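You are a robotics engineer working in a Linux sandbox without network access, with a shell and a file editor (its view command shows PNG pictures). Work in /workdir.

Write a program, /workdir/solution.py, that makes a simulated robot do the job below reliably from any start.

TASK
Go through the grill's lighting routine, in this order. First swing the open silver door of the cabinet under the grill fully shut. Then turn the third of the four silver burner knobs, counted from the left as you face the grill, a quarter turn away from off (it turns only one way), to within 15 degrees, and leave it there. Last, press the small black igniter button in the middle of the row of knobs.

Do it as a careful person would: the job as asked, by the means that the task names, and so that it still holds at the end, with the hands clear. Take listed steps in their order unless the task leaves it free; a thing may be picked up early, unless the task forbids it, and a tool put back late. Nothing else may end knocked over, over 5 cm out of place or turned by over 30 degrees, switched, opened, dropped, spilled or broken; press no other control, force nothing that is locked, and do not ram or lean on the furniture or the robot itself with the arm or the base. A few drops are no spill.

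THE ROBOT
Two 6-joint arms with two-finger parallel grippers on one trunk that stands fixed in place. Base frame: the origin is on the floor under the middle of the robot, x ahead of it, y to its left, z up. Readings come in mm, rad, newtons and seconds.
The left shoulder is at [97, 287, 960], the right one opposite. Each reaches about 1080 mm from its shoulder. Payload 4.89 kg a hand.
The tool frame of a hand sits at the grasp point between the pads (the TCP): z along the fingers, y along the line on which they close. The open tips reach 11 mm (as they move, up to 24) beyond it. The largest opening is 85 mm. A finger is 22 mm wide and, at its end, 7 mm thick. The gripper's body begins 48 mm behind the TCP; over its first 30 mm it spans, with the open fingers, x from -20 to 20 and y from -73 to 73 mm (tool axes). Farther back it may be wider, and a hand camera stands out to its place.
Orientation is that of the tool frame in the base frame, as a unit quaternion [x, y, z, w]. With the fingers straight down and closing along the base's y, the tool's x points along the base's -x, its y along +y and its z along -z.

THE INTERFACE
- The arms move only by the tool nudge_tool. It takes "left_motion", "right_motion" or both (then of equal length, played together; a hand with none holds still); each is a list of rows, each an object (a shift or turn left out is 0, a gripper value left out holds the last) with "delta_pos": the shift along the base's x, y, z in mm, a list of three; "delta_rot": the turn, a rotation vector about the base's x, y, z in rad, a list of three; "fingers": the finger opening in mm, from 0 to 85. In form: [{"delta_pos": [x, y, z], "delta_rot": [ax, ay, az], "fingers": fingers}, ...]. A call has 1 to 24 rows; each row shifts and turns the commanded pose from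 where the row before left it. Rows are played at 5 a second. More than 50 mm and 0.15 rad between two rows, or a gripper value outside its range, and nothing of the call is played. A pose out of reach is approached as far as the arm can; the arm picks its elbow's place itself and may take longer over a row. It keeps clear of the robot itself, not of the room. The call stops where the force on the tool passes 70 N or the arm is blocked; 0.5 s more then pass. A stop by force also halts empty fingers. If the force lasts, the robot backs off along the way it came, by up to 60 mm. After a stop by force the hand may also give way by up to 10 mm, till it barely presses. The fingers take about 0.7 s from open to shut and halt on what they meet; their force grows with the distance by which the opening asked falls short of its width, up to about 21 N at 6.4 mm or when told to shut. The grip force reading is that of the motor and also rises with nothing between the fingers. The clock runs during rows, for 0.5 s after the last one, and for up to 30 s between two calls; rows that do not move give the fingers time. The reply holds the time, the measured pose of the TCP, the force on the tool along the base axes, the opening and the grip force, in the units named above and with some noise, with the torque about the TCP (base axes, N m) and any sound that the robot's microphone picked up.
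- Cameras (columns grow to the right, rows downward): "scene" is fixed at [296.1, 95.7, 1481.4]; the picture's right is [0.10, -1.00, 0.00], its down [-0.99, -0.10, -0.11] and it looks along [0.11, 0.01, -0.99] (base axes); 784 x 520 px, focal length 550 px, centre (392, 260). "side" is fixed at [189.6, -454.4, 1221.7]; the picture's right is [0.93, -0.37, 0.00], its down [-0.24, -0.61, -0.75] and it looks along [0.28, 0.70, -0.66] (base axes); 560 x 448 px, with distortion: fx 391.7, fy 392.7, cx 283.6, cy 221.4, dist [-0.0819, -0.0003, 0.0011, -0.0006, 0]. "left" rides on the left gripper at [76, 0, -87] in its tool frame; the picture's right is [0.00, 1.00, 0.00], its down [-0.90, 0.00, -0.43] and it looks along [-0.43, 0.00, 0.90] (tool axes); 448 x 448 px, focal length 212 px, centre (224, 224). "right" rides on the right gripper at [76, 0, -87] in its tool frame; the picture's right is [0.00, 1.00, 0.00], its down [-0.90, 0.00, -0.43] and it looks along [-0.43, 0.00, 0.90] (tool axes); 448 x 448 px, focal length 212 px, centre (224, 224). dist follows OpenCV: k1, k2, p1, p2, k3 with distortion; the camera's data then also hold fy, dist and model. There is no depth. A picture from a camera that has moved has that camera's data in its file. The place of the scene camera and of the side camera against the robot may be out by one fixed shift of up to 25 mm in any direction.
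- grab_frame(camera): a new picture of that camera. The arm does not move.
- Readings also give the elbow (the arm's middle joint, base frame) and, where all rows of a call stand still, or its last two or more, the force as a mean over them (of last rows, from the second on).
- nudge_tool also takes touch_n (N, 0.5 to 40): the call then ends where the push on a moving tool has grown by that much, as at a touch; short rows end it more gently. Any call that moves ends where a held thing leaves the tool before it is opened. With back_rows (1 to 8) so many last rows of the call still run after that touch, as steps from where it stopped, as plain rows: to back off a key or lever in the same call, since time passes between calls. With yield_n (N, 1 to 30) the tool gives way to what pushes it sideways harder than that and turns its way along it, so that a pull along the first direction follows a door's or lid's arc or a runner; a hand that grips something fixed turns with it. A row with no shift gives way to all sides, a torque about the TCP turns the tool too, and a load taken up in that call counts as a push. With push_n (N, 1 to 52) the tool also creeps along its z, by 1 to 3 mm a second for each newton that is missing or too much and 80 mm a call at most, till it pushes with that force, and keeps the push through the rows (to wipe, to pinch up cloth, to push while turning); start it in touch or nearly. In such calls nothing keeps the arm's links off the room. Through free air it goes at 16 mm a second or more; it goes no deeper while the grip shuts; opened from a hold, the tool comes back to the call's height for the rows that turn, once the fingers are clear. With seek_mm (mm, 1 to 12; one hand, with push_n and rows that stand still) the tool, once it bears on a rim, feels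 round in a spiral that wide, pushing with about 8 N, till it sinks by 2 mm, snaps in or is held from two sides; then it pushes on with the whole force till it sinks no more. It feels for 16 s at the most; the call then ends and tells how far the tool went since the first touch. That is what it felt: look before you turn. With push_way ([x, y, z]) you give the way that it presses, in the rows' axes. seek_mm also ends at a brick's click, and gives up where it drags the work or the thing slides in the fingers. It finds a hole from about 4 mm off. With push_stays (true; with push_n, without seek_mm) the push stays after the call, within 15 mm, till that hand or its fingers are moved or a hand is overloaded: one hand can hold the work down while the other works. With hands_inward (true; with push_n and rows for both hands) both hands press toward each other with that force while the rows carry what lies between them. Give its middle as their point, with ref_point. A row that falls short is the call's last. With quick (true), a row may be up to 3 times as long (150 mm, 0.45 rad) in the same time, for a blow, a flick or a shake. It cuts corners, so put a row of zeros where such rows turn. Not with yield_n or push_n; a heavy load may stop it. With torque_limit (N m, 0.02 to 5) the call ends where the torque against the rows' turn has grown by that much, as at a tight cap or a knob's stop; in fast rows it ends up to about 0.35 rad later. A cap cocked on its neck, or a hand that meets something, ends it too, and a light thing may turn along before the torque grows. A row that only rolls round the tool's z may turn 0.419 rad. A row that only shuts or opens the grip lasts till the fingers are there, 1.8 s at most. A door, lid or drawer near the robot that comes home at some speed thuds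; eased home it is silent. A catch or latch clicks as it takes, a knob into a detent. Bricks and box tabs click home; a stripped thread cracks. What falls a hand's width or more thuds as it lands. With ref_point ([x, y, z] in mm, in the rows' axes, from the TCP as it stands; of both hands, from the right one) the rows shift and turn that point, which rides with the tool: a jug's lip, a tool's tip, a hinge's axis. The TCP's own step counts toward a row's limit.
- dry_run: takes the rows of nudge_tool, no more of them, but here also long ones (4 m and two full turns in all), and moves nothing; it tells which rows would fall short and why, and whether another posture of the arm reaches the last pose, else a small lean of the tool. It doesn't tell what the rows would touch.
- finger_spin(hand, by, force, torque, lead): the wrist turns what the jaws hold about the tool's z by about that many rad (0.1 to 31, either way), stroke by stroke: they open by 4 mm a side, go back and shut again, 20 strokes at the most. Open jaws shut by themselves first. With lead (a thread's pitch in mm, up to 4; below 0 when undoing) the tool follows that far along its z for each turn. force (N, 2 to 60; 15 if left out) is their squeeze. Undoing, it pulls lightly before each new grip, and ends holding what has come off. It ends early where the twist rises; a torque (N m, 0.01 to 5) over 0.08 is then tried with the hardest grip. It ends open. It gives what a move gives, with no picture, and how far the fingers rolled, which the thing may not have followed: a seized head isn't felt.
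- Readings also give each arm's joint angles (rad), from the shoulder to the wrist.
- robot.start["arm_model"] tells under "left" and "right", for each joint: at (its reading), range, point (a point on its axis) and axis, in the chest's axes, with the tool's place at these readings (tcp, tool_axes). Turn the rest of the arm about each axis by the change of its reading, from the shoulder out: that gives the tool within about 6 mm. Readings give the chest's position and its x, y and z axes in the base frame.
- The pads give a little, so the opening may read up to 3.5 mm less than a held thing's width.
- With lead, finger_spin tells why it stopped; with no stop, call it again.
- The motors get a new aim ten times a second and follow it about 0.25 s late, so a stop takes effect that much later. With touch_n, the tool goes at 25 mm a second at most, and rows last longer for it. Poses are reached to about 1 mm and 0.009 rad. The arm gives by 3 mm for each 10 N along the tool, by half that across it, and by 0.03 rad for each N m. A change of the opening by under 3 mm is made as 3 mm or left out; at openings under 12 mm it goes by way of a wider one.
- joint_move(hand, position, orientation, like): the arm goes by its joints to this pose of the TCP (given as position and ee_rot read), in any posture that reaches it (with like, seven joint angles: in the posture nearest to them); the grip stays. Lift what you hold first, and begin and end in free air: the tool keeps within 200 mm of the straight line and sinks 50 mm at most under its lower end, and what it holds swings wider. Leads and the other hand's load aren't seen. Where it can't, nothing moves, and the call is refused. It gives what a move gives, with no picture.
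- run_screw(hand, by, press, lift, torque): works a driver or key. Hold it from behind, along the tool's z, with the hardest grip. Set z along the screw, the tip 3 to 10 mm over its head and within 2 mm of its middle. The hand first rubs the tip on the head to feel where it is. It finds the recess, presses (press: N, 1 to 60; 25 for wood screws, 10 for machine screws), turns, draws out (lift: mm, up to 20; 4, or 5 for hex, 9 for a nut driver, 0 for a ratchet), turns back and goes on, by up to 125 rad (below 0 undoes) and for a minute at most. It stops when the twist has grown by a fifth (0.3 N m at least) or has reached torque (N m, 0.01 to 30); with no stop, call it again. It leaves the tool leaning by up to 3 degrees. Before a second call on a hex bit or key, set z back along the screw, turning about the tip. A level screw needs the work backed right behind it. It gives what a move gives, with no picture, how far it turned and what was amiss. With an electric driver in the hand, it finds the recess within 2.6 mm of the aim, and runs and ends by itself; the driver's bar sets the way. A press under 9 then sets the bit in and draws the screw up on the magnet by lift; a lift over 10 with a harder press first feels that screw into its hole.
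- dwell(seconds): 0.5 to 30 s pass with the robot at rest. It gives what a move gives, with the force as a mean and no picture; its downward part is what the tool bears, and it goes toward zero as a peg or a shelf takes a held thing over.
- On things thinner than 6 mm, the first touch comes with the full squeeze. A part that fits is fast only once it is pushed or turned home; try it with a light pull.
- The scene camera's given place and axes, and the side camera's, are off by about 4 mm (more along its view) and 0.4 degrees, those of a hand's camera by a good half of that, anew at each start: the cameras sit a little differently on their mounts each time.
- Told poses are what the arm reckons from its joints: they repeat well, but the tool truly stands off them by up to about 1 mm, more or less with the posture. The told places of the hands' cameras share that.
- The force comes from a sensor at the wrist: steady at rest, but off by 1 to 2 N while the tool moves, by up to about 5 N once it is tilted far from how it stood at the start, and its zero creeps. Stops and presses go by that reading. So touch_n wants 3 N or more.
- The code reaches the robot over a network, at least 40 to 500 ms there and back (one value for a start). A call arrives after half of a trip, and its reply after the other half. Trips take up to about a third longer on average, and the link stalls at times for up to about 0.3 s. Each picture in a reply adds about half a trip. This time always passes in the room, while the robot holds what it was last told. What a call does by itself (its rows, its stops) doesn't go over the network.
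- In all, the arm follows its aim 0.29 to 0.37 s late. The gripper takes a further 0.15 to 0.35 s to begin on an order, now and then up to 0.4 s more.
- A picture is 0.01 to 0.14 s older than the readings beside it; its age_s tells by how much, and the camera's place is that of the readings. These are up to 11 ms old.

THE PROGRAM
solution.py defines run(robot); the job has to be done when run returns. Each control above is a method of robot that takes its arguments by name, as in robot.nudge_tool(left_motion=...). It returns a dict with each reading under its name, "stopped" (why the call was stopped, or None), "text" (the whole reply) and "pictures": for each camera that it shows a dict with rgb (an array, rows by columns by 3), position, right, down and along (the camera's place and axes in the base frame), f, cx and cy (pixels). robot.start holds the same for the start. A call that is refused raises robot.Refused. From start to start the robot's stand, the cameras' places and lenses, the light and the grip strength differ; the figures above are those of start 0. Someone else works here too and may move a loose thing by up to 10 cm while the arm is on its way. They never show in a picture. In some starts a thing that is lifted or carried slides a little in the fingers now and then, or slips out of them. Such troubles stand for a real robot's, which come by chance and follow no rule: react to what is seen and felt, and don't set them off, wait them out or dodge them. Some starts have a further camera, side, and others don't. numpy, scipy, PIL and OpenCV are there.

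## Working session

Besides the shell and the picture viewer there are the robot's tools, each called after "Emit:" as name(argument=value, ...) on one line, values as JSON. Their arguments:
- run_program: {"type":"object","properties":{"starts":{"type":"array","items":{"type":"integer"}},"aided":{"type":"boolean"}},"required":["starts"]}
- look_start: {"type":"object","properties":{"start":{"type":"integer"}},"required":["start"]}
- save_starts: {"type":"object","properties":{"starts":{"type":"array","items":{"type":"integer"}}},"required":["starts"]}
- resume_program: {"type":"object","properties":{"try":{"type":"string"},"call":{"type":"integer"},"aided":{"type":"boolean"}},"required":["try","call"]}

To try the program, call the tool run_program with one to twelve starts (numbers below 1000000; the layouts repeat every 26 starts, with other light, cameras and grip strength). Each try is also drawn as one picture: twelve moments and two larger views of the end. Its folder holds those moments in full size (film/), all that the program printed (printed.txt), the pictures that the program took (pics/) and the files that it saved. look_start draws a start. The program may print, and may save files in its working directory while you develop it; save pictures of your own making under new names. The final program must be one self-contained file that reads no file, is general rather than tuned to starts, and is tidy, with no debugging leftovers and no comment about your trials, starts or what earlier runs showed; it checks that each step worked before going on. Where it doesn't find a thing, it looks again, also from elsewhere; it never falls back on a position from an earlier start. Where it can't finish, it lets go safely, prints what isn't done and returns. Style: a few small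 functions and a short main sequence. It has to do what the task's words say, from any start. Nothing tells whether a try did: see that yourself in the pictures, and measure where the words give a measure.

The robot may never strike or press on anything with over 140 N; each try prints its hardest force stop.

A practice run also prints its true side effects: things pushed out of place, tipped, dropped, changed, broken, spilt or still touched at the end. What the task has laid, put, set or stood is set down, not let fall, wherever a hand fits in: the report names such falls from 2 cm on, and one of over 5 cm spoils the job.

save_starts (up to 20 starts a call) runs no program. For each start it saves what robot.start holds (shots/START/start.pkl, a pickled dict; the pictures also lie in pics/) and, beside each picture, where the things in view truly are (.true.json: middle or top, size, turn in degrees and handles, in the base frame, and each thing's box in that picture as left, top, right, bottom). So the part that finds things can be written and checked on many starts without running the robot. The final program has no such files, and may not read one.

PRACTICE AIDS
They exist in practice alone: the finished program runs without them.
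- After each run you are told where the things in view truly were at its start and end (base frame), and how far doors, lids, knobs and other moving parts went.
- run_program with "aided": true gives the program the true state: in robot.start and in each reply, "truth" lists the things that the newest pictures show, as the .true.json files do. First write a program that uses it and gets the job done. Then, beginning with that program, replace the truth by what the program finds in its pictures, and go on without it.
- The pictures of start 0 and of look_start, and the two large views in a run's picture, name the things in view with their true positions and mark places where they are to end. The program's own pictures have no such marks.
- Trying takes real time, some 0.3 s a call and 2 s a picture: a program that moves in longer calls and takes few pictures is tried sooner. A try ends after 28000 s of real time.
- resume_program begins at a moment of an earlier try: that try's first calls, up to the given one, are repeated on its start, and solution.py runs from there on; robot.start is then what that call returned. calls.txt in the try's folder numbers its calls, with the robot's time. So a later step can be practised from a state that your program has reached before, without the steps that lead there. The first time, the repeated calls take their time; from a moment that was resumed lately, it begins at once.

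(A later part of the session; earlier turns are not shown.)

```bash
cd /workdir; mkdir -p dev; cat > dev/summ.py <<'E'
import pickle,json,glob,numpy as np
for s in range(40):
    d=pickle.load(open(f'shots/{s}/start.pkl','rb'))
    th={}
    for f in glob.glob(f'shots/{s}/pics/*.true.json'):
        for t in json.load(open(f))['things']: th[t['name']]=t
    print('==',s,list(d['pictures']),'L',d['left_position'],'R',d['right_position'],'chest',d['chest position'],'cam',d['pictures']['scene']['position'],d['pictures']['scene']['along'],d['pictures']['scene']['f'])
    for n,t in th.items():
        if 'door' in n or 'third' in n or 'igniter' in n:
            print('   ',n,t['centre'],t.get('handles'),t.get('axis'),t.get('pivot'),t.get('now'),t.get('shut_open'))
    print('   ',[n for n in th if not('door' in n or 'knob' in n or 'igniter' in n or 'flame' in n or 'grate' in n)])
E
python3 dev/summ.py
```

```text
== 0 ['scene', 'right', 'left', 'side'] L [513.9, 406.7, 896.7] R [613.1, -59.4, 917.0] chest [-0.1, 0.0, 960.0] cam [ 296.1   95.7 1481.4] [ 0.1134  0.0113 -0.9935] 550.3
    right cabinet door [472.0, -56.0, 338.0] [[376.0, -104.0, 370.0]] [0.0, 0.0, 1.0] [608.0, -50.0, 124.0] 93.2 [0.0, 115.0]
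    third burner knob [527.0, 142.0, 748.0] [[524.0, 142.0, 748.0]] [-1.0, 0.0, 0.0] [544.0, 142.0, 748.0] 0.0 [0.0, 180.0]
    igniter button [534.0, 250.0, 748.0] [[527.0, 250.0, 748.0]] [1.0, 0.0, 0.0] None -0.0 [0.0, 5.0]
    ['battery cover', 'cast iron griddle']
== 1 ['scene', 'right', 'left', 'side'] L [555.1, 286.7, 918.7] R [542.8, -140.7, 980.3] chest [0.3, -0.1, 960.2] cam [ 311.4   26.2 1482.3] [ 0.1959  0.0621 -0.9787] 545.1
    right cabinet door [572.0, -156.0, 338.0] [[476.0, -204.0, 370.0]] [0.0, 0.0, 1.0] [708.0, -150.0, 124.0] 93.2 [0.0, 115.0]
    third burner knob [627.0, 42.0, 748.0] [[624.0, 42.0, 748.0]] [-1.0, 0.0, 0.0] [644.0, 42.0, 748.0] 0.0 [0.0, 180.0]
    igniter button [634.0, 150.0, 748.0] [[627.0, 150.0, 748.0]] [1.0, 0.0, 0.0] None -0.0 [0.0, 5.0]
    ['battery cover']
== 2 ['scene', 'right', 'left', 'side'] L [603.8, 399.9, 882.5] R [645.9, -231.1, 965.8] chest [0.1, 0.2, 959.9] cam [ 484.3  375.7 1520.1] [-0.0869 -0.349  -0.9331] 714.3
    right cabinet door [572.0, -106.0, 338.0] [[476.0, -154.0, 370.0]] [0.0, 0.0, 1.0] [708.0, -100.0, 124.0] 93.2 [0.0, 115.0]
    third burner knob [627.0, 92.0, 748.0] [[624.0, 92.0, 748.0]] [-1.0, 0.0, 0.0] [644.0, 92.0, 748.0] 0.0 [0.0, 180.0]
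    igniter button [634.0, 200.0, 748.0] [[627.0, 200.0, 748.0]] [1.0, 0.0, 0.0] None -0.0 [0.0, 5.0]
    ['battery cover', 'cast iron griddle', 'wire brush']
== 3 ['scene', 'right', 'left', 'side'] L [635.2, 363.2, 976.0] R [556.1, -74.9, 889.4] chest [0.0, -0.0, 960.0] cam [ -50.5    8.8 1849.2] [ 0.4424  0.0882 -0.8925] 714.3
    right cabinet door [472.0, -106.0, 338.0] [[376.0, -154.0, 370.0]] [0.0, 0.0, 1.0] [608.0, -100.0, 124.0] 93.2 [0.0, 115.0]
    third burner knob [527.0, 92.0, 748.0] [[524.0, 92.0, 748.0]] [-1.0, 0.0, 0.0] [544.0, 92.0, 748.0] 0.0 [0.0, 180.0]
    igniter button [534.0, 200.0, 748.0] [[527.0, 200.0, 748.0]] [1.0, 0.0, 0.0] None -0.0 [0.0, 5.0]
    ['battery cover', 'cast iron griddle', 'wire brush', 'used drip pan']
== 4 ['scene', 'right', 'left', 'side'] L [471.5, 428.8, 887.9] R [634.6, -48.8, 933.2] chest [0.0, -0.1, 960.0] cam [ 373.8  431.1 1440.2] [ 0.0055 -0.473  -0.881 ] 714.3
    right cabinet door [472.0, -56.0, 338.0] [[376.0, -104.0, 370.0]] [0.0, 0.0, 1.0] [608.0, -50.0, 124.0] 93.2 [0.0, 115.0]
    third burner knob [527.0, 142.0, 748.0] [[524.0, 142.0, 748.0]] [-1.0, 0.0, 0.0] [544.0, 142.0, 748.0] 0.0 [0.0, 180.0]
    igniter button [534.0, 250.0, 748.0] [[527.0, 250.0, 748.0]] [1.0, 0.0, 0.0] None -0.0 [0.0, 5.0]
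    ['battery cover', 'cast iron griddle']
== 5 ['scene', 'right', 'left', 'side'] L [593.8, 340.0, 883.2] R [595.8, -203.4, 928.4] chest [-0.1, -0.0, 959.9] cam [ 396.6  328.4 1462.1] [ 0.0596 -0.4968 -0.8658] 714.3
    right cabinet door [572.0, -156.0, 338.0] [[476.0, -204.0, 370.0]] [0.0, 0.0, 1.0] [708.0, -150.0, 124.0] 93.2 [0.0, 115.0]
    third burner knob [627.0, 42.0, 748.0] [[624.0, 42.0, 748.0]] [-1.0, 0.0, 0.0] [644.0, 42.0, 748.0] 0.0 [0.0, 180.0]
    igniter button [634.0, 150.0, 748.0] [[627.0, 150.0, 748.0]] [1.0, 0.0, 0.0] None -0.0 [0.0, 5.0]
    ['battery cover', 'cast iron griddle', 'wire brush']
== 6 ['scene', 'right', 'left', 'side'] L [533.2, 280.8, 934.5] R [552.8, -92.2, 946.0] chest [-0.1, -0.1, 960.0] cam [ 220.2  -89.5 1431.6] [ 0.2384  0.2426 -0.9404] 478.5
    right cabinet door [572.0, -106.0, 338.0] [[476.0, -154.0, 370.0]] [0.0, 0.0, 1.0] [708.0, -99.0, 124.0] 93.2 [0.0, 115.0]
    third burner knob [627.0, 92.0, 748.0] [[624.0, 92.0, 748.0]] [-1.0, 0.0, 0.0] [644.0, 92.0, 748.0] 0.0 [0.0, 180.0]
    igniter button [634.0, 200.0, 748.0] [[627.0, 200.0, 748.0]] [1.0, 0.0, 0.0] None -0.0 [0.0, 5.0]
    ['battery cover']
== 7 ['scene', 'right', 'left', 'side'] L [521.8, 305.8, 917.3] R [573.6, -173.9, 971.0] chest [-0.1, -0.1, 960.1] cam [ 362.8  271.7 1503.7] [-0.0158 -0.3723 -0.928 ] 688.6
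    right cabinet door [472.0, -106.0, 338.0] [[376.0, -154.0, 370.0]] [0.0, 0.0, 1.0] [608.0, -100.0, 124.0] 93.2 [0.0, 115.0]
    third burner knob [527.0, 92.0, 748.0] [[524.0, 92.0, 748.0]] [-1.0, 0.0, 0.0] [544.0, 92.0, 748.0] 0.0 [0.0, 180.0]
    igniter button [534.0, 200.0, 748.0] [[527.0, 200.0, 748.0]] [1.0, 0.0, 0.0] None -0.0 [0.0, 5.0]
    ['battery cover', 'cast iron griddle']
== 8 ['scene', 'right', 'left', 'side'] L [546.6, 501.8, 952.4] R [557.0, -63.9, 921.9] chest [0.1, -0.1, 959.8] cam [ 240.1  182.2 1567.1] [ 0.2115  0.109  -0.9713] 477.5
    right cabinet door [472.0, -56.0, 338.0] [[376.0, -104.0, 370.0]] [0.0, 0.0, 1.0] [608.0, -50.0, 124.0] 93.2 [0.0, 115.0]
    third burner knob [527.0, 142.0, 748.0] [[524.0, 142.0, 748.0]] [-1.0, 0.0, 0.0] [544.0, 142.0, 748.0] 0.0 [0.0, 180.0]
    igniter button [534.0, 250.0, 748.0] [[527.0, 250.0, 748.0]] [1.0, 0.0, 0.0] None -0.0 [0.0, 5.0]
    ['battery cover', 'wire brush', 'cast iron griddle', 'steel grill tongs']
== 9 ['scene', 'right', 'left', 'side'] L [555.3, 270.2, 878.7] R [668.9, -229.7, 894.9] chest [0.0, 0.1, 959.9] cam [ 297.   276.1 1440.6] [ 0.2459 -0.4424 -0.8624] 647.3
    right cabinet door [572.0, -156.0, 338.0] [[476.0, -204.0, 370.0]] [0.0, 0.0, 1.0] [708.0, -150.0, 124.0] 93.2 [0.0, 115.0]
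    third burner knob [627.0, 42.0, 748.0] [[624.0, 42.0, 748.0]] [-1.0, 0.0, 0.0] [644.0, 42.0, 748.0] 0.0 [0.0, 180.0]
    igniter button [634.0, 150.0, 748.0] [[627.0, 150.0, 748.0]] [1.0, 0.0, 0.0] None -0.0 [0.0, 5.0]
    ['battery cover', 'cast iron griddle']
== 10 ['scene', 'right', 'left', 'side'] L [653.3, 431.6, 941.6] R [617.0, -95.3, 939.8] chest [-0.2, 0.3, 960.2] cam [ 249.5  -86.  1506.1] [ 0.2382  0.2861 -0.9281] 412.3
    right cabinet door [572.0, -106.0, 338.0] [[476.0, -154.0, 370.0]] [0.0, 0.0, 1.0] [708.0, -100.0, 124.0] 93.2 [0.0, 115.0]
    third burner knob [627.0, 92.0, 748.0] [[624.0, 92.0, 748.0]] [-1.0, 0.0, 0.0] [644.0, 92.0, 748.0] 0.0 [0.0, 180.0]
    igniter button [634.0, 200.0, 748.0] [[627.0, 200.0, 748.0]] [1.0, 0.0, 0.0] None -0.0 [0.0, 5.0]
    ['battery cover', 'cast iron griddle']
== 11 ['scene', 'right', 'left', 'side'] L [650.6, 428.9, 940.9] R [655.8, -184.7, 964.4] chest [-0.1, 0.1, 960.0] cam [ 399.   317.8 1567.3] [-0.0127 -0.3966 -0.9179] 714.3
    right cabinet door [472.0, -106.0, 338.0] [[376.0, -154.0, 370.0]] [0.0, 0.0, 1.0] [608.0, -100.0, 124.0] 93.2 [0.0, 115.0]
    third burner knob [527.0, 92.0, 748.0] [[524.0, 92.0, 748.0]] [-1.0, 0.0, 0.0] [544.0, 92.0, 748.0] 0.0 [0.0, 180.0]
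    igniter button [534.0, 200.0, 748.0] [[527.0, 200.0, 748.0]] [1.0, 0.0, 0.0] None -0.0 [0.0, 5.0]
    ['battery cover', 'cast iron griddle', 'wire brush', 'used drip pan']
== 12 ['scene', 'right', 'left', 'side'] L [569.2, 544.8, 931.0] R [559.7, -32.3, 979.2] chest [-0.0, 0.1, 959.9] cam [ 254.2  478.7 1533.6] [ 0.2626 -0.4796 -0.8373] 714.3
    right cabinet door [472.0, -56.0, 338.0] [[376.0, -104.0, 370.0]] [0.0, 0.0, 1.0] [608.0, -49.0, 124.0] 93.2 [0.0, 115.0]
    third burner knob [527.0, 142.0, 748.0] [[524.0, 142.0, 748.0]] [-1.0, 0.0, 0.0] [544.0, 142.0, 748.0] 0.0 [0.0, 180.0]
    igniter button [534.0, 250.0, 748.0] [[527.0, 250.0, 748.0]] [1.0, 0.0, 0.0] None -0.0 [0.0, 5.0]
    ['battery cover', 'wire brush', 'steel grill tongs', 'cast iron griddle']
== 13 ['scene', 'right', 'left', 'side'] L [601.8, 230.1, 953.9] R [619.2, -183.9, 886.6] chest [0.1, 0.0, 960.0] cam [ 319.9  215.9 1449. ] [ 0.1994 -0.3342 -0.9212] 641.9
    right cabinet door [572.0, -156.0, 338.0] [[476.0, -204.0, 370.0]] [0.0, 0.0, 1.0] [708.0, -150.0, 124.0] 93.2 [0.0, 115.0]
    third burner knob [627.0, 42.0, 748.0] [[624.0, 42.0, 748.0]] [-1.0, 0.0, 0.0] [644.0, 42.0, 748.0] 0.0 [0.0, 180.0]
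    igniter button [634.0, 150.0, 748.0] [[627.0, 150.0, 748.0]] [1.0, 0.0, 0.0] None -0.0 [0.0, 5.0]
    ['battery cover']
== 14 ['scene', 'right', 'left', 'side'] L [604.8, 303.8, 964.8] R [550.2, -105.0, 972.4] chest [0.0, 0.1, 960.1] cam [ 135.   -61.5 1439.5] [ 0.3982  0.1953 -0.8962] 471.8
    right cabinet door [572.0, -106.0, 338.0] [[476.0, -154.0, 370.0]] [0.0, 0.0, 1.0] [708.0, -100.0, 124.0] 93.2 [0.0, 115.0]
    third burner knob [627.0, 92.0, 748.0] [[624.0, 92.0, 748.0]] [-1.0, 0.0, 0.0] [644.0, 92.0, 748.0] 0.0 [0.0, 180.0]
    igniter button [634.0, 200.0, 748.0] [[627.0, 200.0, 748.0]] [1.0, 0.0, 0.0] None -0.0 [0.0, 5.0]
    ['battery cover']
== 15 ['scene', 'right', 'left', 'side'] L [547.6, 369.4, 910.4] R [640.4, -76.4, 955.8] chest [-0.0, -0.2, 960.1] cam [ 130.4   11.  1467.1] [ 0.3832  0.0988 -0.9184] 613.3
    right cabinet door [472.0, -106.0, 338.0] [[376.0, -154.0, 370.0]] [0.0, 0.0, 1.0] [608.0, -100.0, 124.0] 93.2 [0.0, 115.0]
    third burner knob [527.0, 92.0, 748.0] [[524.0, 92.0, 748.0]] [-1.0, 0.0, 0.0] [544.0, 92.0, 748.0] 0.0 [0.0, 180.0]
    igniter button [534.0, 200.0, 748.0] [[527.0, 200.0, 748.0]] [1.0, 0.0, 0.0] None -0.0 [0.0, 5.0]
    ['battery cover', 'cast iron griddle', 'wire brush']
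== 16 ['scene', 'right', 'left', 'side'] L [512.4, 407.9, 930.2] R [549.9, -109.1, 898.9] chest [-0.0, 0.0, 960.1] cam [ 296.8  343.2 1482.6] [ 0.0723 -0.4063 -0.9109] 714.3
    right cabinet door [472.0, -56.0, 338.0] [[376.0, -104.0, 370.0]] [0.0, 0.0, 1.0] [608.0, -50.0, 124.0] 93.2 [0.0, 115.0]
    third burner knob [527.0, 142.0, 748.0] [[524.0, 142.0, 748.0]] [-1.0, 0.0, 0.0] [544.0, 142.0, 748.0] 0.0 [0.0, 180.0]
    igniter button [534.0, 250.0, 748.0] [[527.0, 250.0, 748.0]] [1.0, 0.0, 0.0] None -0.0 [0.0, 5.0]
    ['battery cover', 'cast iron griddle']
== 17 ['scene', 'right', 'left', 'side'] L [552.1, 295.8, 898.0] R [703.9, -308.0, 985.2] chest [0.0, -0.0, 960.1] cam [ 215.8   37.5 1915. ] [ 0.2686 -0.0294 -0.9628] 714.3
    right cabinet door [572.0, -156.0, 338.0] [[476.0, -204.0, 370.0]] [0.0, 0.0, 1.0] [708.0, -150.0, 124.0] 93.2 [0.0, 115.0]
    third burner knob [627.0, 42.0, 748.0] [[624.0, 42.0, 748.0]] [-1.0, 0.0, 0.0] [644.0, 42.0, 748.0] 0.0 [0.0, 180.0]
    igniter button [634.0, 150.0, 748.0] [[627.0, 150.0, 748.0]] [1.0, 0.0, 0.0] None -0.0 [0.0, 5.0]
    ['battery cover', 'cast iron griddle']
== 18 ['scene', 'right', 'left', 'side'] L [679.6, 349.8, 910.3] R [685.7, -214.0, 967.4] chest [-0.1, 0.2, 960.0] cam [ 420.6  360.1 1512.8] [ 0.0334 -0.4911 -0.8705] 670.5
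    right cabinet door [572.0, -106.0, 338.0] [[476.0, -154.0, 370.0]] [0.0, 0.0, 1.0] [708.0, -100.0, 124.0] 93.2 [0.0, 115.0]
    third burner knob [627.0, 92.0, 748.0] [[624.0, 92.0, 748.0]] [-1.0, 0.0, 0.0] [644.0, 92.0, 748.0] 0.0 [0.0, 180.0]
    igniter button [634.0, 200.0, 748.0] [[627.0, 200.0, 748.0]] [1.0, 0.0, 0.0] None -0.0 [0.0, 5.0]
    ['battery cover', 'cast iron griddle', 'used drip pan', 'wire brush']
== 19 ['scene', 'right', 'left', 'side'] L [540.8, 308.5, 946.6] R [536.3, -161.3, 881.8] chest [-0.0, -0.0, 959.9] cam [ 265.4  281.1 1480. ] [ 0.1351 -0.3941 -0.9091] 714.3
    right cabinet door [472.0, -106.0, 338.0] [[376.0, -154.0, 370.0]] [0.0, 0.0, 1.0] [608.0, -99.0, 124.0] 93.2 [0.0, 115.0]
    third burner knob [527.0, 92.0, 748.0] [[524.0, 92.0, 748.0]] [-1.0, 0.0, 0.0] [544.0, 92.0, 748.0] 0.0 [0.0, 180.0]
    igniter button [534.0, 200.0, 748.0] [[527.0, 200.0, 748.0]] [1.0, 0.0, 0.0] None -0.0 [0.0, 5.0]
    ['battery cover', 'cast iron griddle']
== 20 ['scene', 'right', 'left', 'side'] L [614.6, 240.7, 901.4] R [646.4, -188.7, 922.0] chest [0.1, -0.1, 960.0] cam [  70.2 -119.5 1762.8] [ 0.3307  0.1339 -0.9342] 714.3
    right cabinet door [572.0, -156.0, 338.0] [[476.0, -204.0, 370.0]] [0.0, 0.0, 1.0] [708.0, -150.0, 124.0] 93.2 [0.0, 115.0]
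    third burner knob [627.0, 42.0, 748.0] [[624.0, 42.0, 748.0]] [-1.0, 0.0, 0.0] [644.0, 42.0, 748.0] 0.0 [0.0, 180.0]
    igniter button [634.0, 150.0, 748.0] [[627.0, 150.0, 748.0]] [1.0, 0.0, 0.0] None -0.0 [0.0, 5.0]
    ['battery cover', 'cast iron griddle', 'used drip pan']
== 21 ['scene', 'right', 'left', 'side'] L [502.2, 350.8, 971.2] R [549.9, -109.3, 959.6] chest [0.0, -0.0, 960.0] cam [ 470.4  266.6 1480. ] [-0.0816 -0.2484 -0.9652] 714.3
    right cabinet door [572.0, -106.0, 338.0] [[476.0, -154.0, 370.0]] [0.0, 0.0, 1.0] [708.0, -100.0, 124.0] 93.2 [0.0, 115.0]
    third burner knob [627.0, 92.0, 748.0] [[624.0, 92.0, 748.0]] [-1.0, 0.0, 0.0] [644.0, 92.0, 748.0] 0.0 [0.0, 180.0]
    igniter button [634.0, 200.0, 748.0] [[627.0, 200.0, 748.0]] [1.0, 0.0, 0.0] None -0.0 [0.0, 5.0]
    ['battery cover']
== 22 ['scene', 'right', 'left', 'side'] L [536.4, 336.0, 944.4] R [554.6, -81.3, 885.0] chest [-0.1, -0.1, 960.0] cam [ 214.5   52.1 1508.9] [ 0.215   0.0891 -0.9725] 527.3
    right cabinet door [472.0, -106.0, 338.0] [[376.0, -154.0, 370.0]] [0.0, 0.0, 1.0] [608.0, -100.0, 124.0] 93.2 [0.0, 115.0]
    third burner knob [527.0, 92.0, 748.0] [[524.0, 92.0, 748.0]] [-1.0, 0.0, 0.0] [544.0, 92.0, 748.0] 0.0 [0.0, 180.0]
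    igniter button [534.0, 200.0, 748.0] [[527.0, 200.0, 748.0]] [1.0, 0.0, 0.0] None -0.0 [0.0, 5.0]
    ['battery cover', 'cast iron griddle']
== 23 ['scene', 'right', 'left', 'side'] L [599.9, 404.1, 955.3] R [676.1, -133.8, 985.0] chest [0.2, 0.1, 960.0] cam [ 226.2  189.3 2281.2] [ 0.1678 -0.1351 -0.9765] 714.3
    right cabinet door [572.0, -106.0, 338.0] [[476.0, -154.0, 370.0]] [0.0, 0.0, 1.0] [708.0, -100.0, 124.0] 93.2 [0.0, 115.0]
    third burner knob [627.0, 92.0, 748.0] [[624.0, 92.0, 748.0]] [-1.0, 0.0, 0.0] [644.0, 92.0, 748.0] 0.0 [0.0, 180.0]
    igniter button [634.0, 200.0, 748.0] [[627.0, 200.0, 748.0]] [1.0, 0.0, 0.0] None -0.0 [0.0, 5.0]
    ['battery cover', 'cast iron griddle', 'wire brush']
== 24 ['scene', 'right', 'left', 'side'] L [636.2, 495.2, 973.7] R [542.0, -143.9, 923.6] chest [-0.1, 0.1, 959.9] cam [ 372.   327.5 1601.3] [-0.0695 -0.2889 -0.9548] 714.3
    right cabinet door [472.0, -106.0, 338.0] [[376.0, -154.0, 370.0]] [0.0, 0.0, 1.0] [608.0, -100.0, 124.0] 93.2 [0.0, 115.0]
    third burner knob [527.0, 92.0, 748.0] [[524.0, 92.0, 748.0]] [-1.0, 0.0, 0.0] [544.0, 92.0, 748.0] 0.0 [0.0, 180.0]
    igniter button [534.0, 200.0, 748.0] [[527.0, 200.0, 748.0]] [1.0, 0.0, 0.0] None -0.0 [0.0, 5.0]
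    ['battery cover', 'wire brush', 'cast iron griddle', 'serving plate']
== 25 ['scene', 'right', 'left', 'side'] L [634.3, 491.5, 950.6] R [556.2, -71.0, 906.8] chest [-0.0, -0.1, 959.9] cam [ 449.9  285.2 1591.3] [-0.1063 -0.2567 -0.9606] 714.3
    right cabinet door [472.0, -106.0, 338.0] [[376.0, -154.0, 370.0]] [0.0, 0.0, 1.0] [608.0, -100.0, 124.0] 93.2 [0.0, 115.0]
    third burner knob [527.0, 92.0, 748.0] [[524.0, 92.0, 748.0]] [-1.0, 0.0, 0.0] [544.0, 92.0, 748.0] 0.0 [0.0, 180.0]
    igniter button [534.0, 200.0, 748.0] [[527.0, 200.0, 748.0]] [1.0, 0.0, 0.0] None -0.0 [0.0, 5.0]
    ['battery cover', 'wire brush', 'cast iron griddle', 'serving plate']
== 26 ['scene', 'right', 'left', 'side'] L [563.3, 488.2, 881.1] R [554.9, -78.2, 897.4] chest [0.2, -0.0, 960.0] cam [ 162.3  -92.8 1479.7] [ 0.24    0.3937 -0.8873] 523.1
    right cabinet door [472.0, -56.0, 338.0] [[376.0, -104.0, 370.0]] [0.0, 0.0, 1.0] [608.0, -50.0, 124.0] 93.2 [0.0, 115.0]
    third burner knob [527.0, 142.0, 748.0] [[524.0, 142.0, 748.0]] [-1.0, 0.0, 0.0] [544.0, 142.0, 748.0] 0.0 [0.0, 180.0]
    igniter button [534.0, 250.0, 748.0] [[527.0, 250.0, 748.0]] [1.0, 0.0, 0.0] None -0.0 [0.0, 5.0]
    ['battery cover', 'cast iron griddle']
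== 27 ['scene', 'right', 'left', 'side'] L [586.2, 314.3, 963.2] R [562.9, -196.6, 886.3] chest [0.0, 0.0, 960.1] cam [ 233.9  214.2 1468.8] [ 0.348  -0.1768 -0.9207] 714.3
    right cabinet door [572.0, -156.0, 338.0] [[476.0, -204.0, 370.0]] [0.0, 0.0, 1.0] [708.0, -149.0, 124.0] 93.2 [0.0, 115.0]
    third burner knob [627.0, 42.0, 748.0] [[624.0, 42.0, 748.0]] [-1.0, 0.0, 0.0] [644.0, 42.0, 748.0] 0.0 [0.0, 180.0]
    igniter button [634.0, 150.0, 748.0] [[627.0, 150.0, 748.0]] [1.0, 0.0, 0.0] None -0.0 [0.0, 5.0]
    ['battery cover']
== 28 ['scene', 'right', 'left', 'side'] L [662.0, 437.3, 894.4] R [535.3, -165.3, 883.3] chest [-0.2, 0.1, 960.0] cam [ 230.8   12.3 1498.5] [ 0.3219  0.0701 -0.9442] 530.4
    right cabinet door [572.0, -106.0, 338.0] [[476.0, -154.0, 370.0]] [0.0, 0.0, 1.0] [708.0, -99.0, 124.0] 93.2 [0.0, 115.0]
    third burner knob [627.0, 92.0, 748.0] [[624.0, 92.0, 748.0]] [-1.0, 0.0, 0.0] [644.0, 92.0, 748.0] 0.0 [0.0, 180.0]
    igniter button [634.0, 200.0, 748.0] [[627.0, 200.0, 748.0]] [1.0, 0.0, 0.0] None -0.0 [0.0, 5.0]
    ['battery cover', 'wire brush']
== 29 ['scene', 'right', 'left', 'side'] L [587.1, 322.9, 958.4] R [636.4, -89.3, 928.5] chest [0.1, 0.2, 960.0] cam [ 280.3  257.8 1503. ] [ 0.1224 -0.35   -0.9287] 714.3
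    right cabinet door [472.0, -106.0, 338.0] [[376.0, -154.0, 370.0]] [0.0, 0.0, 1.0] [608.0, -100.0, 124.0] 93.2 [0.0, 115.0]
    third burner knob [527.0, 92.0, 748.0] [[524.0, 92.0, 748.0]] [-1.0, 0.0, 0.0] [544.0, 92.0, 748.0] 0.0 [0.0, 180.0]
    igniter button [534.0, 200.0, 748.0] [[527.0, 200.0, 748.0]] [1.0, 0.0, 0.0] None -0.0 [0.0, 5.0]
    ['battery cover', 'cast iron griddle', 'used drip pan']
== 30 ['scene', 'right', 'left', 'side'] L [507.5, 367.7, 882.4] R [559.8, -32.2, 901.1] chest [-0.2, 0.1, 960.0] cam [ 226.3  293.9 1442.2] [ 0.2167 -0.3369 -0.9163] 714.3
    right cabinet door [472.0, -56.0, 338.0] [[376.0, -104.0, 370.0]] [0.0, 0.0, 1.0] [608.0, -50.0, 124.0] 93.2 [0.0, 115.0]
    third burner knob [527.0, 142.0, 748.0] [[524.0, 142.0, 748.0]] [-1.0, 0.0, 0.0] [544.0, 142.0, 748.0] 0.0 [0.0, 180.0]
    igniter button [534.0, 250.0, 748.0] [[527.0, 250.0, 748.0]] [1.0, 0.0, 0.0] None -0.0 [0.0, 5.0]
    ['battery cover', 'cast iron griddle', 'used drip pan']
== 31 ['scene', 'right', 'left', 'side'] L [580.2, 363.8, 886.5] R [597.6, -195.8, 917.7] chest [0.2, -0.0, 959.9] cam [ 381.   329.6 1471.3] [ 0.0871 -0.4915 -0.8665] 714.3
    right cabinet door [572.0, -156.0, 338.0] [[476.0, -204.0, 370.0]] [0.0, 0.0, 1.0] [708.0, -150.0, 124.0] 93.2 [0.0, 115.0]
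    third burner knob [627.0, 42.0, 748.0] [[624.0, 42.0, 748.0]] [-1.0, 0.0, 0.0] [644.0, 42.0, 748.0] 0.0 [0.0, 180.0]
    igniter button [634.0, 150.0, 748.0] [[627.0, 150.0, 748.0]] [1.0, 0.0, 0.0] None -0.0 [0.0, 5.0]
    ['battery cover', 'cast iron griddle', 'wire brush']
== 32 ['scene', 'right', 'left', 'side'] L [642.2, 452.4, 981.1] R [546.7, -121.9, 896.6] chest [0.1, -0.1, 960.1] cam [ 522.3  429.9 1527.1] [-0.1277 -0.3899 -0.9119] 714.3
    right cabinet door [572.0, -106.0, 338.0] [[476.0, -154.0, 370.0]] [0.0, 0.0, 1.0] [708.0, -100.0, 124.0] 93.2 [0.0, 115.0]
    third burner knob [627.0, 92.0, 748.0] [[624.0, 92.0, 748.0]] [-1.0, 0.0, 0.0] [644.0, 92.0, 748.0] 0.0 [0.0, 180.0]
    igniter button [634.0, 200.0, 748.0] [[627.0, 200.0, 748.0]] [1.0, 0.0, 0.0] None -0.0 [0.0, 5.0]
    ['battery cover', 'wire brush', 'steel grill tongs']
== 33 ['scene', 'right', 'left', 'side'] L [647.1, 355.6, 956.9] R [551.2, -102.7, 888.1] chest [0.2, -0.2, 960.0] cam [ 335.9  268.7 1546.3] [-0.0243 -0.2584 -0.9657] 714.3
    right cabinet door [472.0, -106.0, 338.0] [[376.0, -154.0, 370.0]] [0.0, 0.0, 1.0] [608.0, -100.0, 124.0] 93.2 [0.0, 115.0]
    third burner knob [527.0, 92.0, 748.0] [[524.0, 92.0, 748.0]] [-1.0, 0.0, 0.0] [544.0, 92.0, 748.0] 0.0 [0.0, 180.0]
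    igniter button [534.0, 200.0, 748.0] [[527.0, 200.0, 748.0]] [1.0, 0.0, 0.0] None -0.0 [0.0, 5.0]
    ['battery cover', 'cast iron griddle', 'used drip pan', 'wire brush']
== 34 ['scene', 'right', 'left', 'side'] L [437.6, 350.7, 885.5] R [643.9, -59.8, 973.7] chest [-0.1, -0.3, 960.1] cam [ 213.3   95.4 1498.3] [ 0.2936  0.0624 -0.9539] 515.3
    right cabinet door [472.0, -56.0, 338.0] [[376.0, -104.0, 370.0]] [0.0, 0.0, 1.0] [608.0, -50.0, 124.0] 93.2 [0.0, 115.0]
    third burner knob [527.0, 142.0, 748.0] [[524.0, 142.0, 748.0]] [-1.0, 0.0, 0.0] [544.0, 142.0, 748.0] 0.0 [0.0, 180.0]
    igniter button [534.0, 250.0, 748.0] [[527.0, 250.0, 748.0]] [1.0, 0.0, 0.0] None -0.0 [0.0, 5.0]
    ['battery cover', 'cast iron griddle']
== 35 ['scene', 'right', 'left', 'side'] L [571.4, 302.8, 899.5] R [728.3, -227.4, 913.7] chest [-0.2, 0.7, 960.0] cam [ 370.9  225.2 1506.2] [ 0.1315 -0.3817 -0.9149] 630.2
    right cabinet door [572.0, -156.0, 338.0] [[476.0, -204.0, 370.0]] [0.0, 0.0, 1.0] [708.0, -150.0, 124.0] 93.2 [0.0, 115.0]
    third burner knob [627.0, 42.0, 748.0] [[624.0, 42.0, 748.0]] [-1.0, 0.0, 0.0] [644.0, 42.0, 748.0] 0.0 [0.0, 180.0]
    igniter button [634.0, 150.0, 748.0] [[627.0, 150.0, 748.0]] [1.0, 0.0, 0.0] None -0.0 [0.0, 5.0]
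    ['battery cover', 'cast iron griddle']
== 36 ['scene', 'right', 'left', 'side'] L [623.4, 321.7, 913.2] R [548.1, -120.0, 979.3] chest [-0.0, 0.1, 959.9] cam [ 293.4  310.3 1434.5] [ 0.2546 -0.4334 -0.8645] 687.0
    right cabinet door [572.0, -106.0, 338.0] [[476.0, -154.0, 370.0]] [0.0, 0.0, 1.0] [708.0, -100.0, 124.0] 93.2 [0.0, 115.0]
    third burner knob [627.0, 92.0, 748.0] [[624.0, 92.0, 748.0]] [-1.0, 0.0, 0.0] [644.0, 92.0, 748.0] 0.0 [0.0, 180.0]
    igniter button [634.0, 200.0, 748.0] [[627.0, 200.0, 748.0]] [1.0, 0.0, 0.0] None -0.0 [0.0, 5.0]
    ['battery cover']
== 37 ['scene', 'right', 'left', 'side'] L [613.6, 443.2, 975.0] R [600.4, -177.0, 924.3] chest [0.1, -0.0, 960.0] cam [ 430.   310.4 1576.7] [-0.1407 -0.2528 -0.9572] 714.3
    right cabinet door [472.0, -106.0, 338.0] [[376.0, -154.0, 370.0]] [0.0, 0.0, 1.0] [608.0, -100.0, 124.0] 93.2 [0.0, 115.0]
    third burner knob [527.0, 92.0, 748.0] [[524.0, 92.0, 748.0]] [-1.0, 0.0, 0.0] [544.0, 92.0, 748.0] 0.0 [0.0, 180.0]
    igniter button [534.0, 200.0, 748.0] [[527.0, 200.0, 748.0]] [1.0, 0.0, 0.0] None -0.0 [0.0, 5.0]
    ['battery cover', 'cast iron griddle', 'wire brush']
== 38 ['scene', 'right', 'left', 'side'] L [494.6, 435.7, 978.0] R [558.3, -49.2, 904.2] chest [0.0, -0.1, 960.0] cam [ 361.   335.5 1524.9] [-0.0554 -0.2814 -0.958 ] 714.3
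    right cabinet door [472.0, -56.0, 338.0] [[376.0, -104.0, 370.0]] [0.0, 0.0, 1.0] [608.0, -50.0, 124.0] 93.2 [0.0, 115.0]
    third burner knob [527.0, 142.0, 748.0] [[524.0, 142.0, 748.0]] [-1.0, 0.0, 0.0] [544.0, 142.0, 748.0] 0.0 [0.0, 180.0]
    igniter button [534.0, 250.0, 748.0] [[527.0, 250.0, 748.0]] [1.0, 0.0, 0.0] None -0.0 [0.0, 5.0]
    ['battery cover', 'cast iron griddle', 'wire brush']
== 39 ['scene', 'right', 'left', 'side'] L [633.7, 380.0, 912.5] R [553.7, -250.8, 943.9] chest [0.0, 0.2, 960.0] cam [ 408.6  370.7 1475.7] [ 0.0234 -0.4246 -0.9051] 714.3
    right cabinet door [572.0, -156.0, 338.0] [[476.0, -204.0, 370.0]] [0.0, 0.0, 1.0] [708.0, -150.0, 124.0] 93.2 [0.0, 115.0]
    third burner knob [627.0, 42.0, 748.0] [[624.0, 42.0, 748.0]] [-1.0, 0.0, 0.0] [644.0, 42.0, 748.0] 0.0 [0.0, 180.0]
    igniter button [634.0, 150.0, 748.0] [[627.0, 150.0, 748.0]] [1.0, 0.0, 0.0] None -0.0 [0.0, 5.0]
    ['battery cover', 'wire brush', 'cast iron griddle']
```

```bash
cd /workdir; cat > dev/mont.py <<'E'
import pickle,sys,numpy as np,cv2
def mont(ims,cols,name,scale=1):
    ims=[cv2.resize(i,None,fx=scale,fy=scale,interpolation=cv2.INTER_AREA if scale<1 else cv2.INTER_CUBIC) for i in ims]
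    h=max(i.shape[0] for i in ims);w=max(i.shape[1] for i in ims)
    rows=(len(ims)+cols-1)//cols
    M=np.zeros((rows*h,cols*w,3),np.uint8)
    for k,i in enumerate(ims):
        M[k//cols*h:k//cols*h+i.shape[0],k%cols*w:k%cols*w+i.shape[1]]=i
    cv2.imwrite(name,M[:,:,::-1])
if __name__=='__main__':
    for j,r in enumerate([range(0,9),range(9,18),range(18,27)]):
        ims=[]
        for s in r:
            d=pickle.load(open(f'shots/{s}/start.pkl','rb'))
            im=d['pictures']['scene']['rgb'].copy()
            cv2.putText(im,str(s),(10,500),0,1.2,(255,255,0),3)
            ims.append(im)
        mont(ims,3,f'dev/m{j}.png',0.8)
E
python3 dev/mont.py
```

```text
(no output)
```

View /workdir/dev/m0.png

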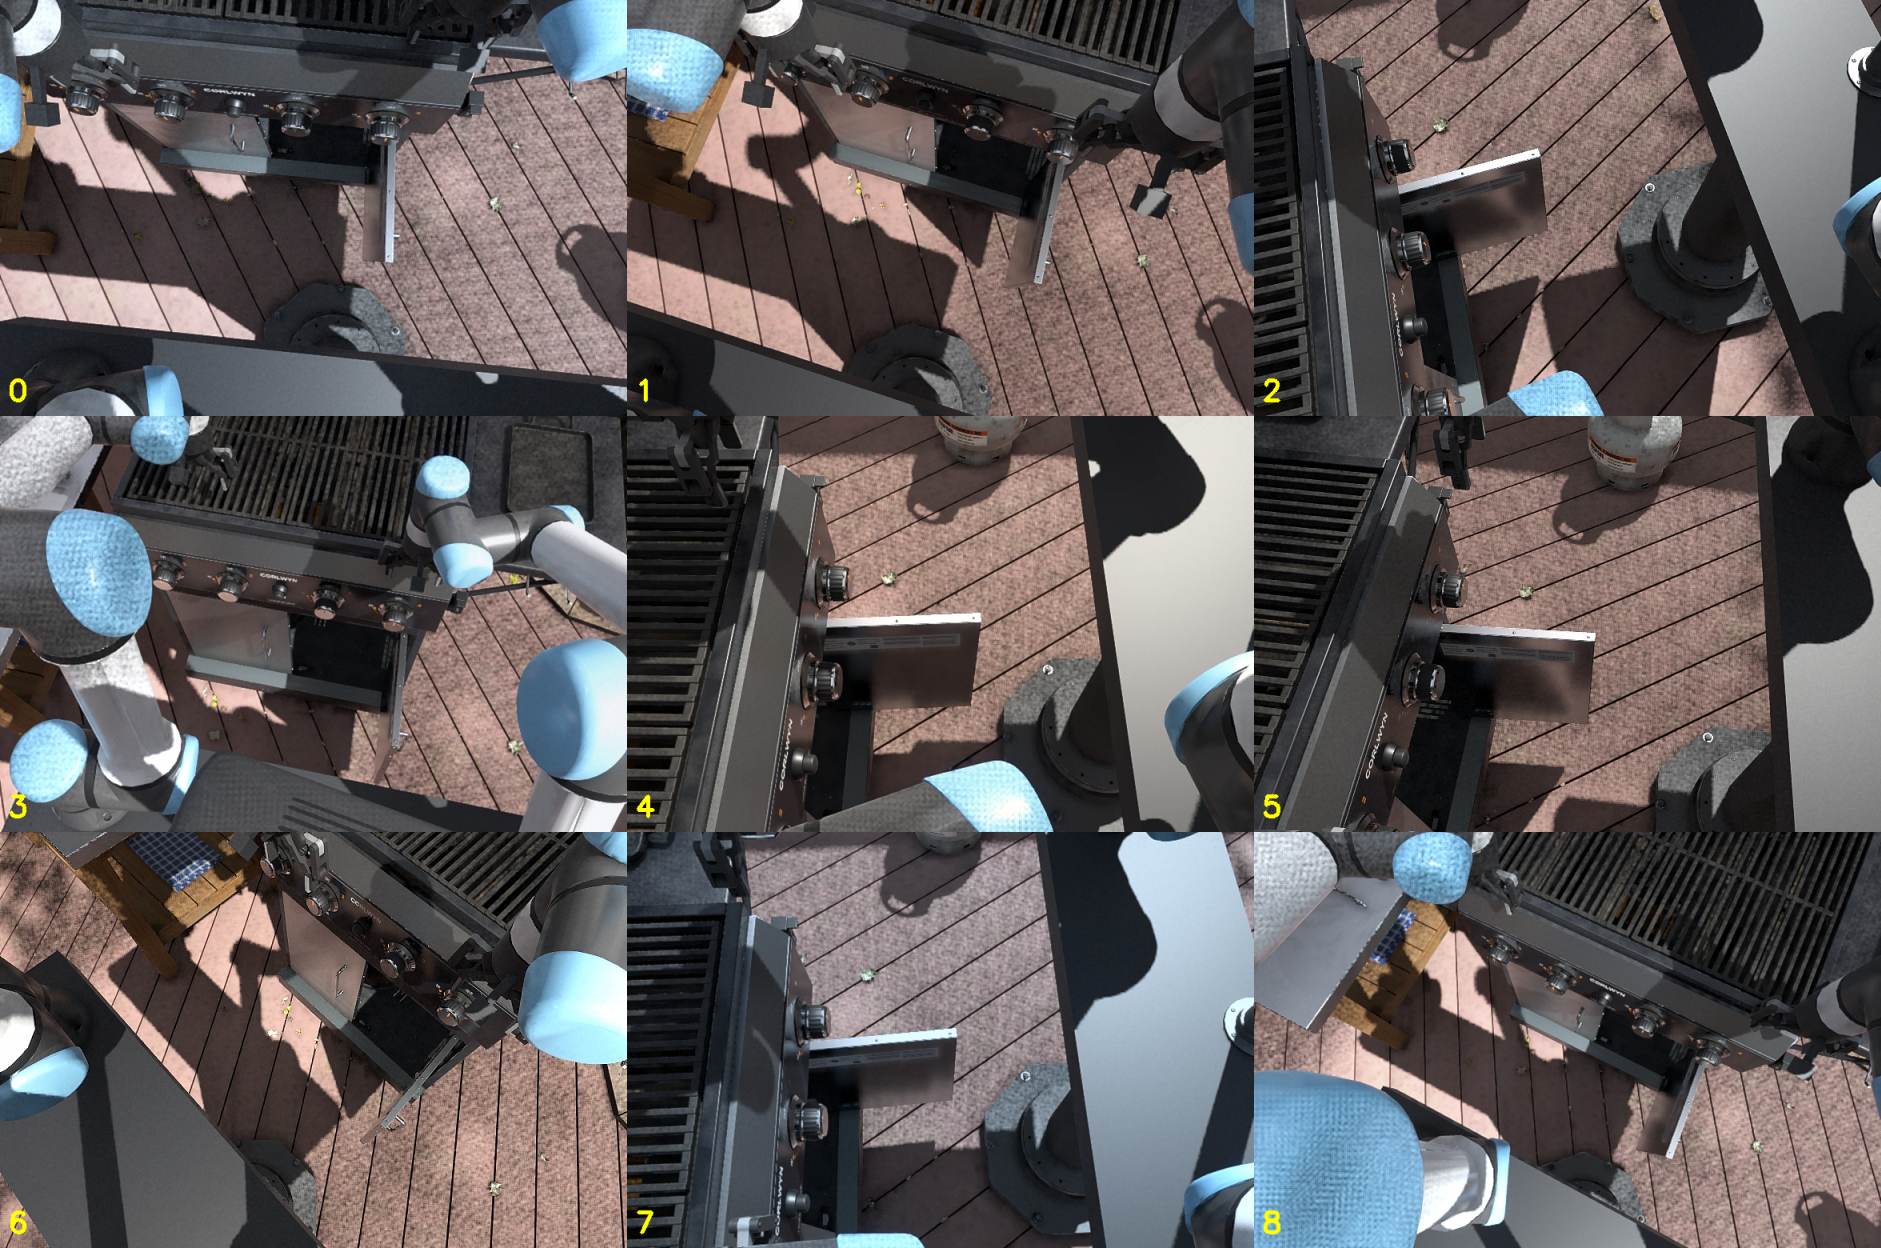

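View /workdir/dev/m1.png

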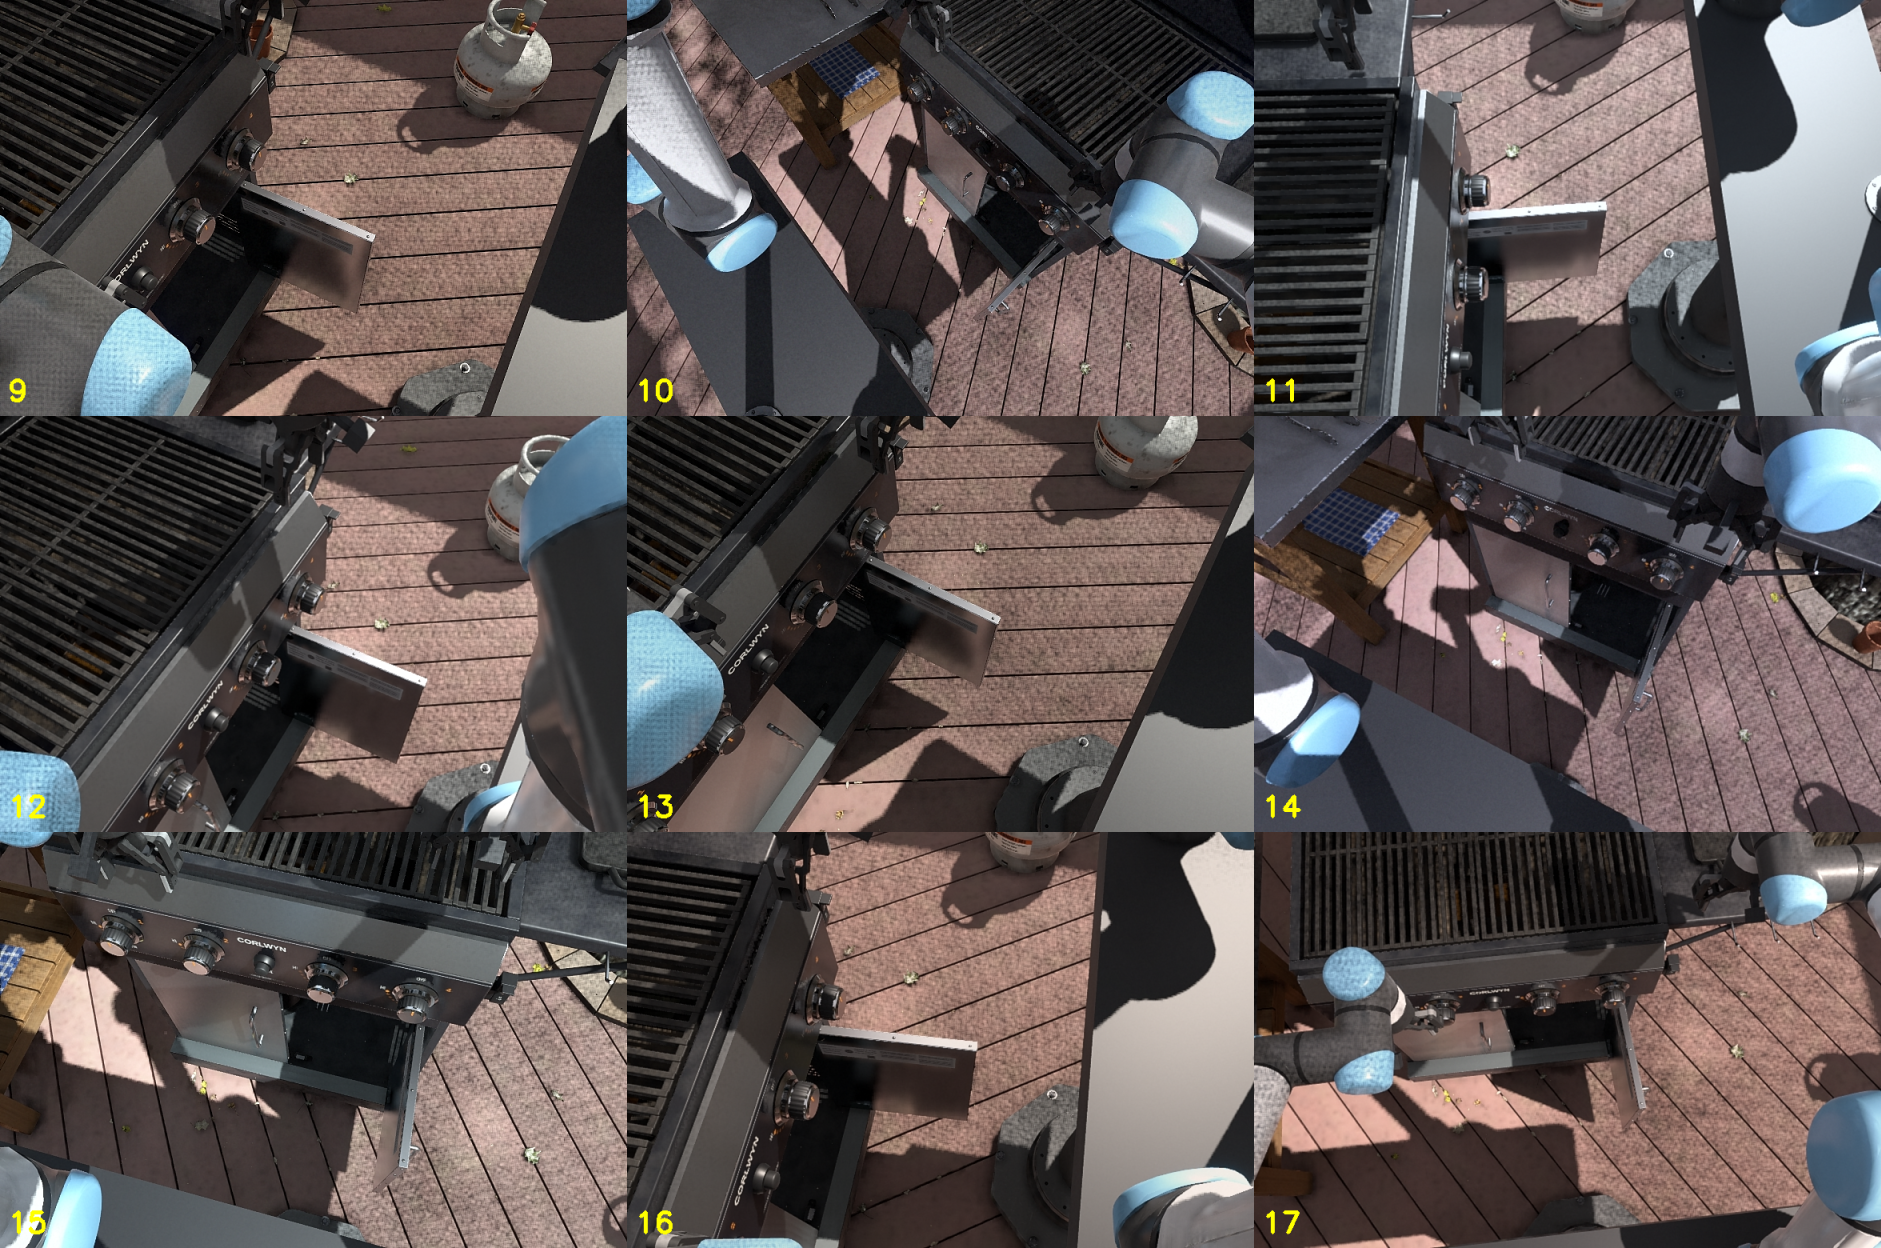

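```bash
cd /workdir; cat > dev/up.py <<'E'
import pickle,sys,numpy as np,cv2
s,c,sc=sys.argv[1],sys.argv[2],float(sys.argv[3])
d=pickle.load(open(f'shots/{s}/start.pkl','rb'))
im=d['pictures'][c]['rgb']
im=(255*(im/255.)**0.7).astype(np.uint8)
cv2.imwrite(sys.argv[4],cv2.resize(im,None,fx=sc,fy=sc,interpolation=cv2.INTER_CUBIC)[:,:,::-1])
E
python3 dev/up.py 0 side 2 dev/a.png; python3 dev/up.py 15 scene 1.6 dev/b.png
python3 - <<'E'
import pickle,numpy as np
def hit(p,u,v,z):
    r=p['along']+p['right']*(u-p['cx'])/p['f']+p['down']*(v-p['cy'])/p['f']
    return np.round(p['position']+r*(z-p['position'][2])/r[2])
p=pickle.load(open('shots/0/start.pkl','rb'))['pictures']['scene']
for u,v in [(30,397),(400,435),(780,474)]: print(hit(p,u,v,797))
for u,v in [(487,327),(489,185)]: print(hit(p,u,v,552))
print(hit(p,410,353,0))
E
```

```text
[164. 525. 797.]
[163.  73. 797.]
[ 163. -385.  797.]
[305. -63. 552.]
[548. -48. 552.]
[222.  40.   0.]
```

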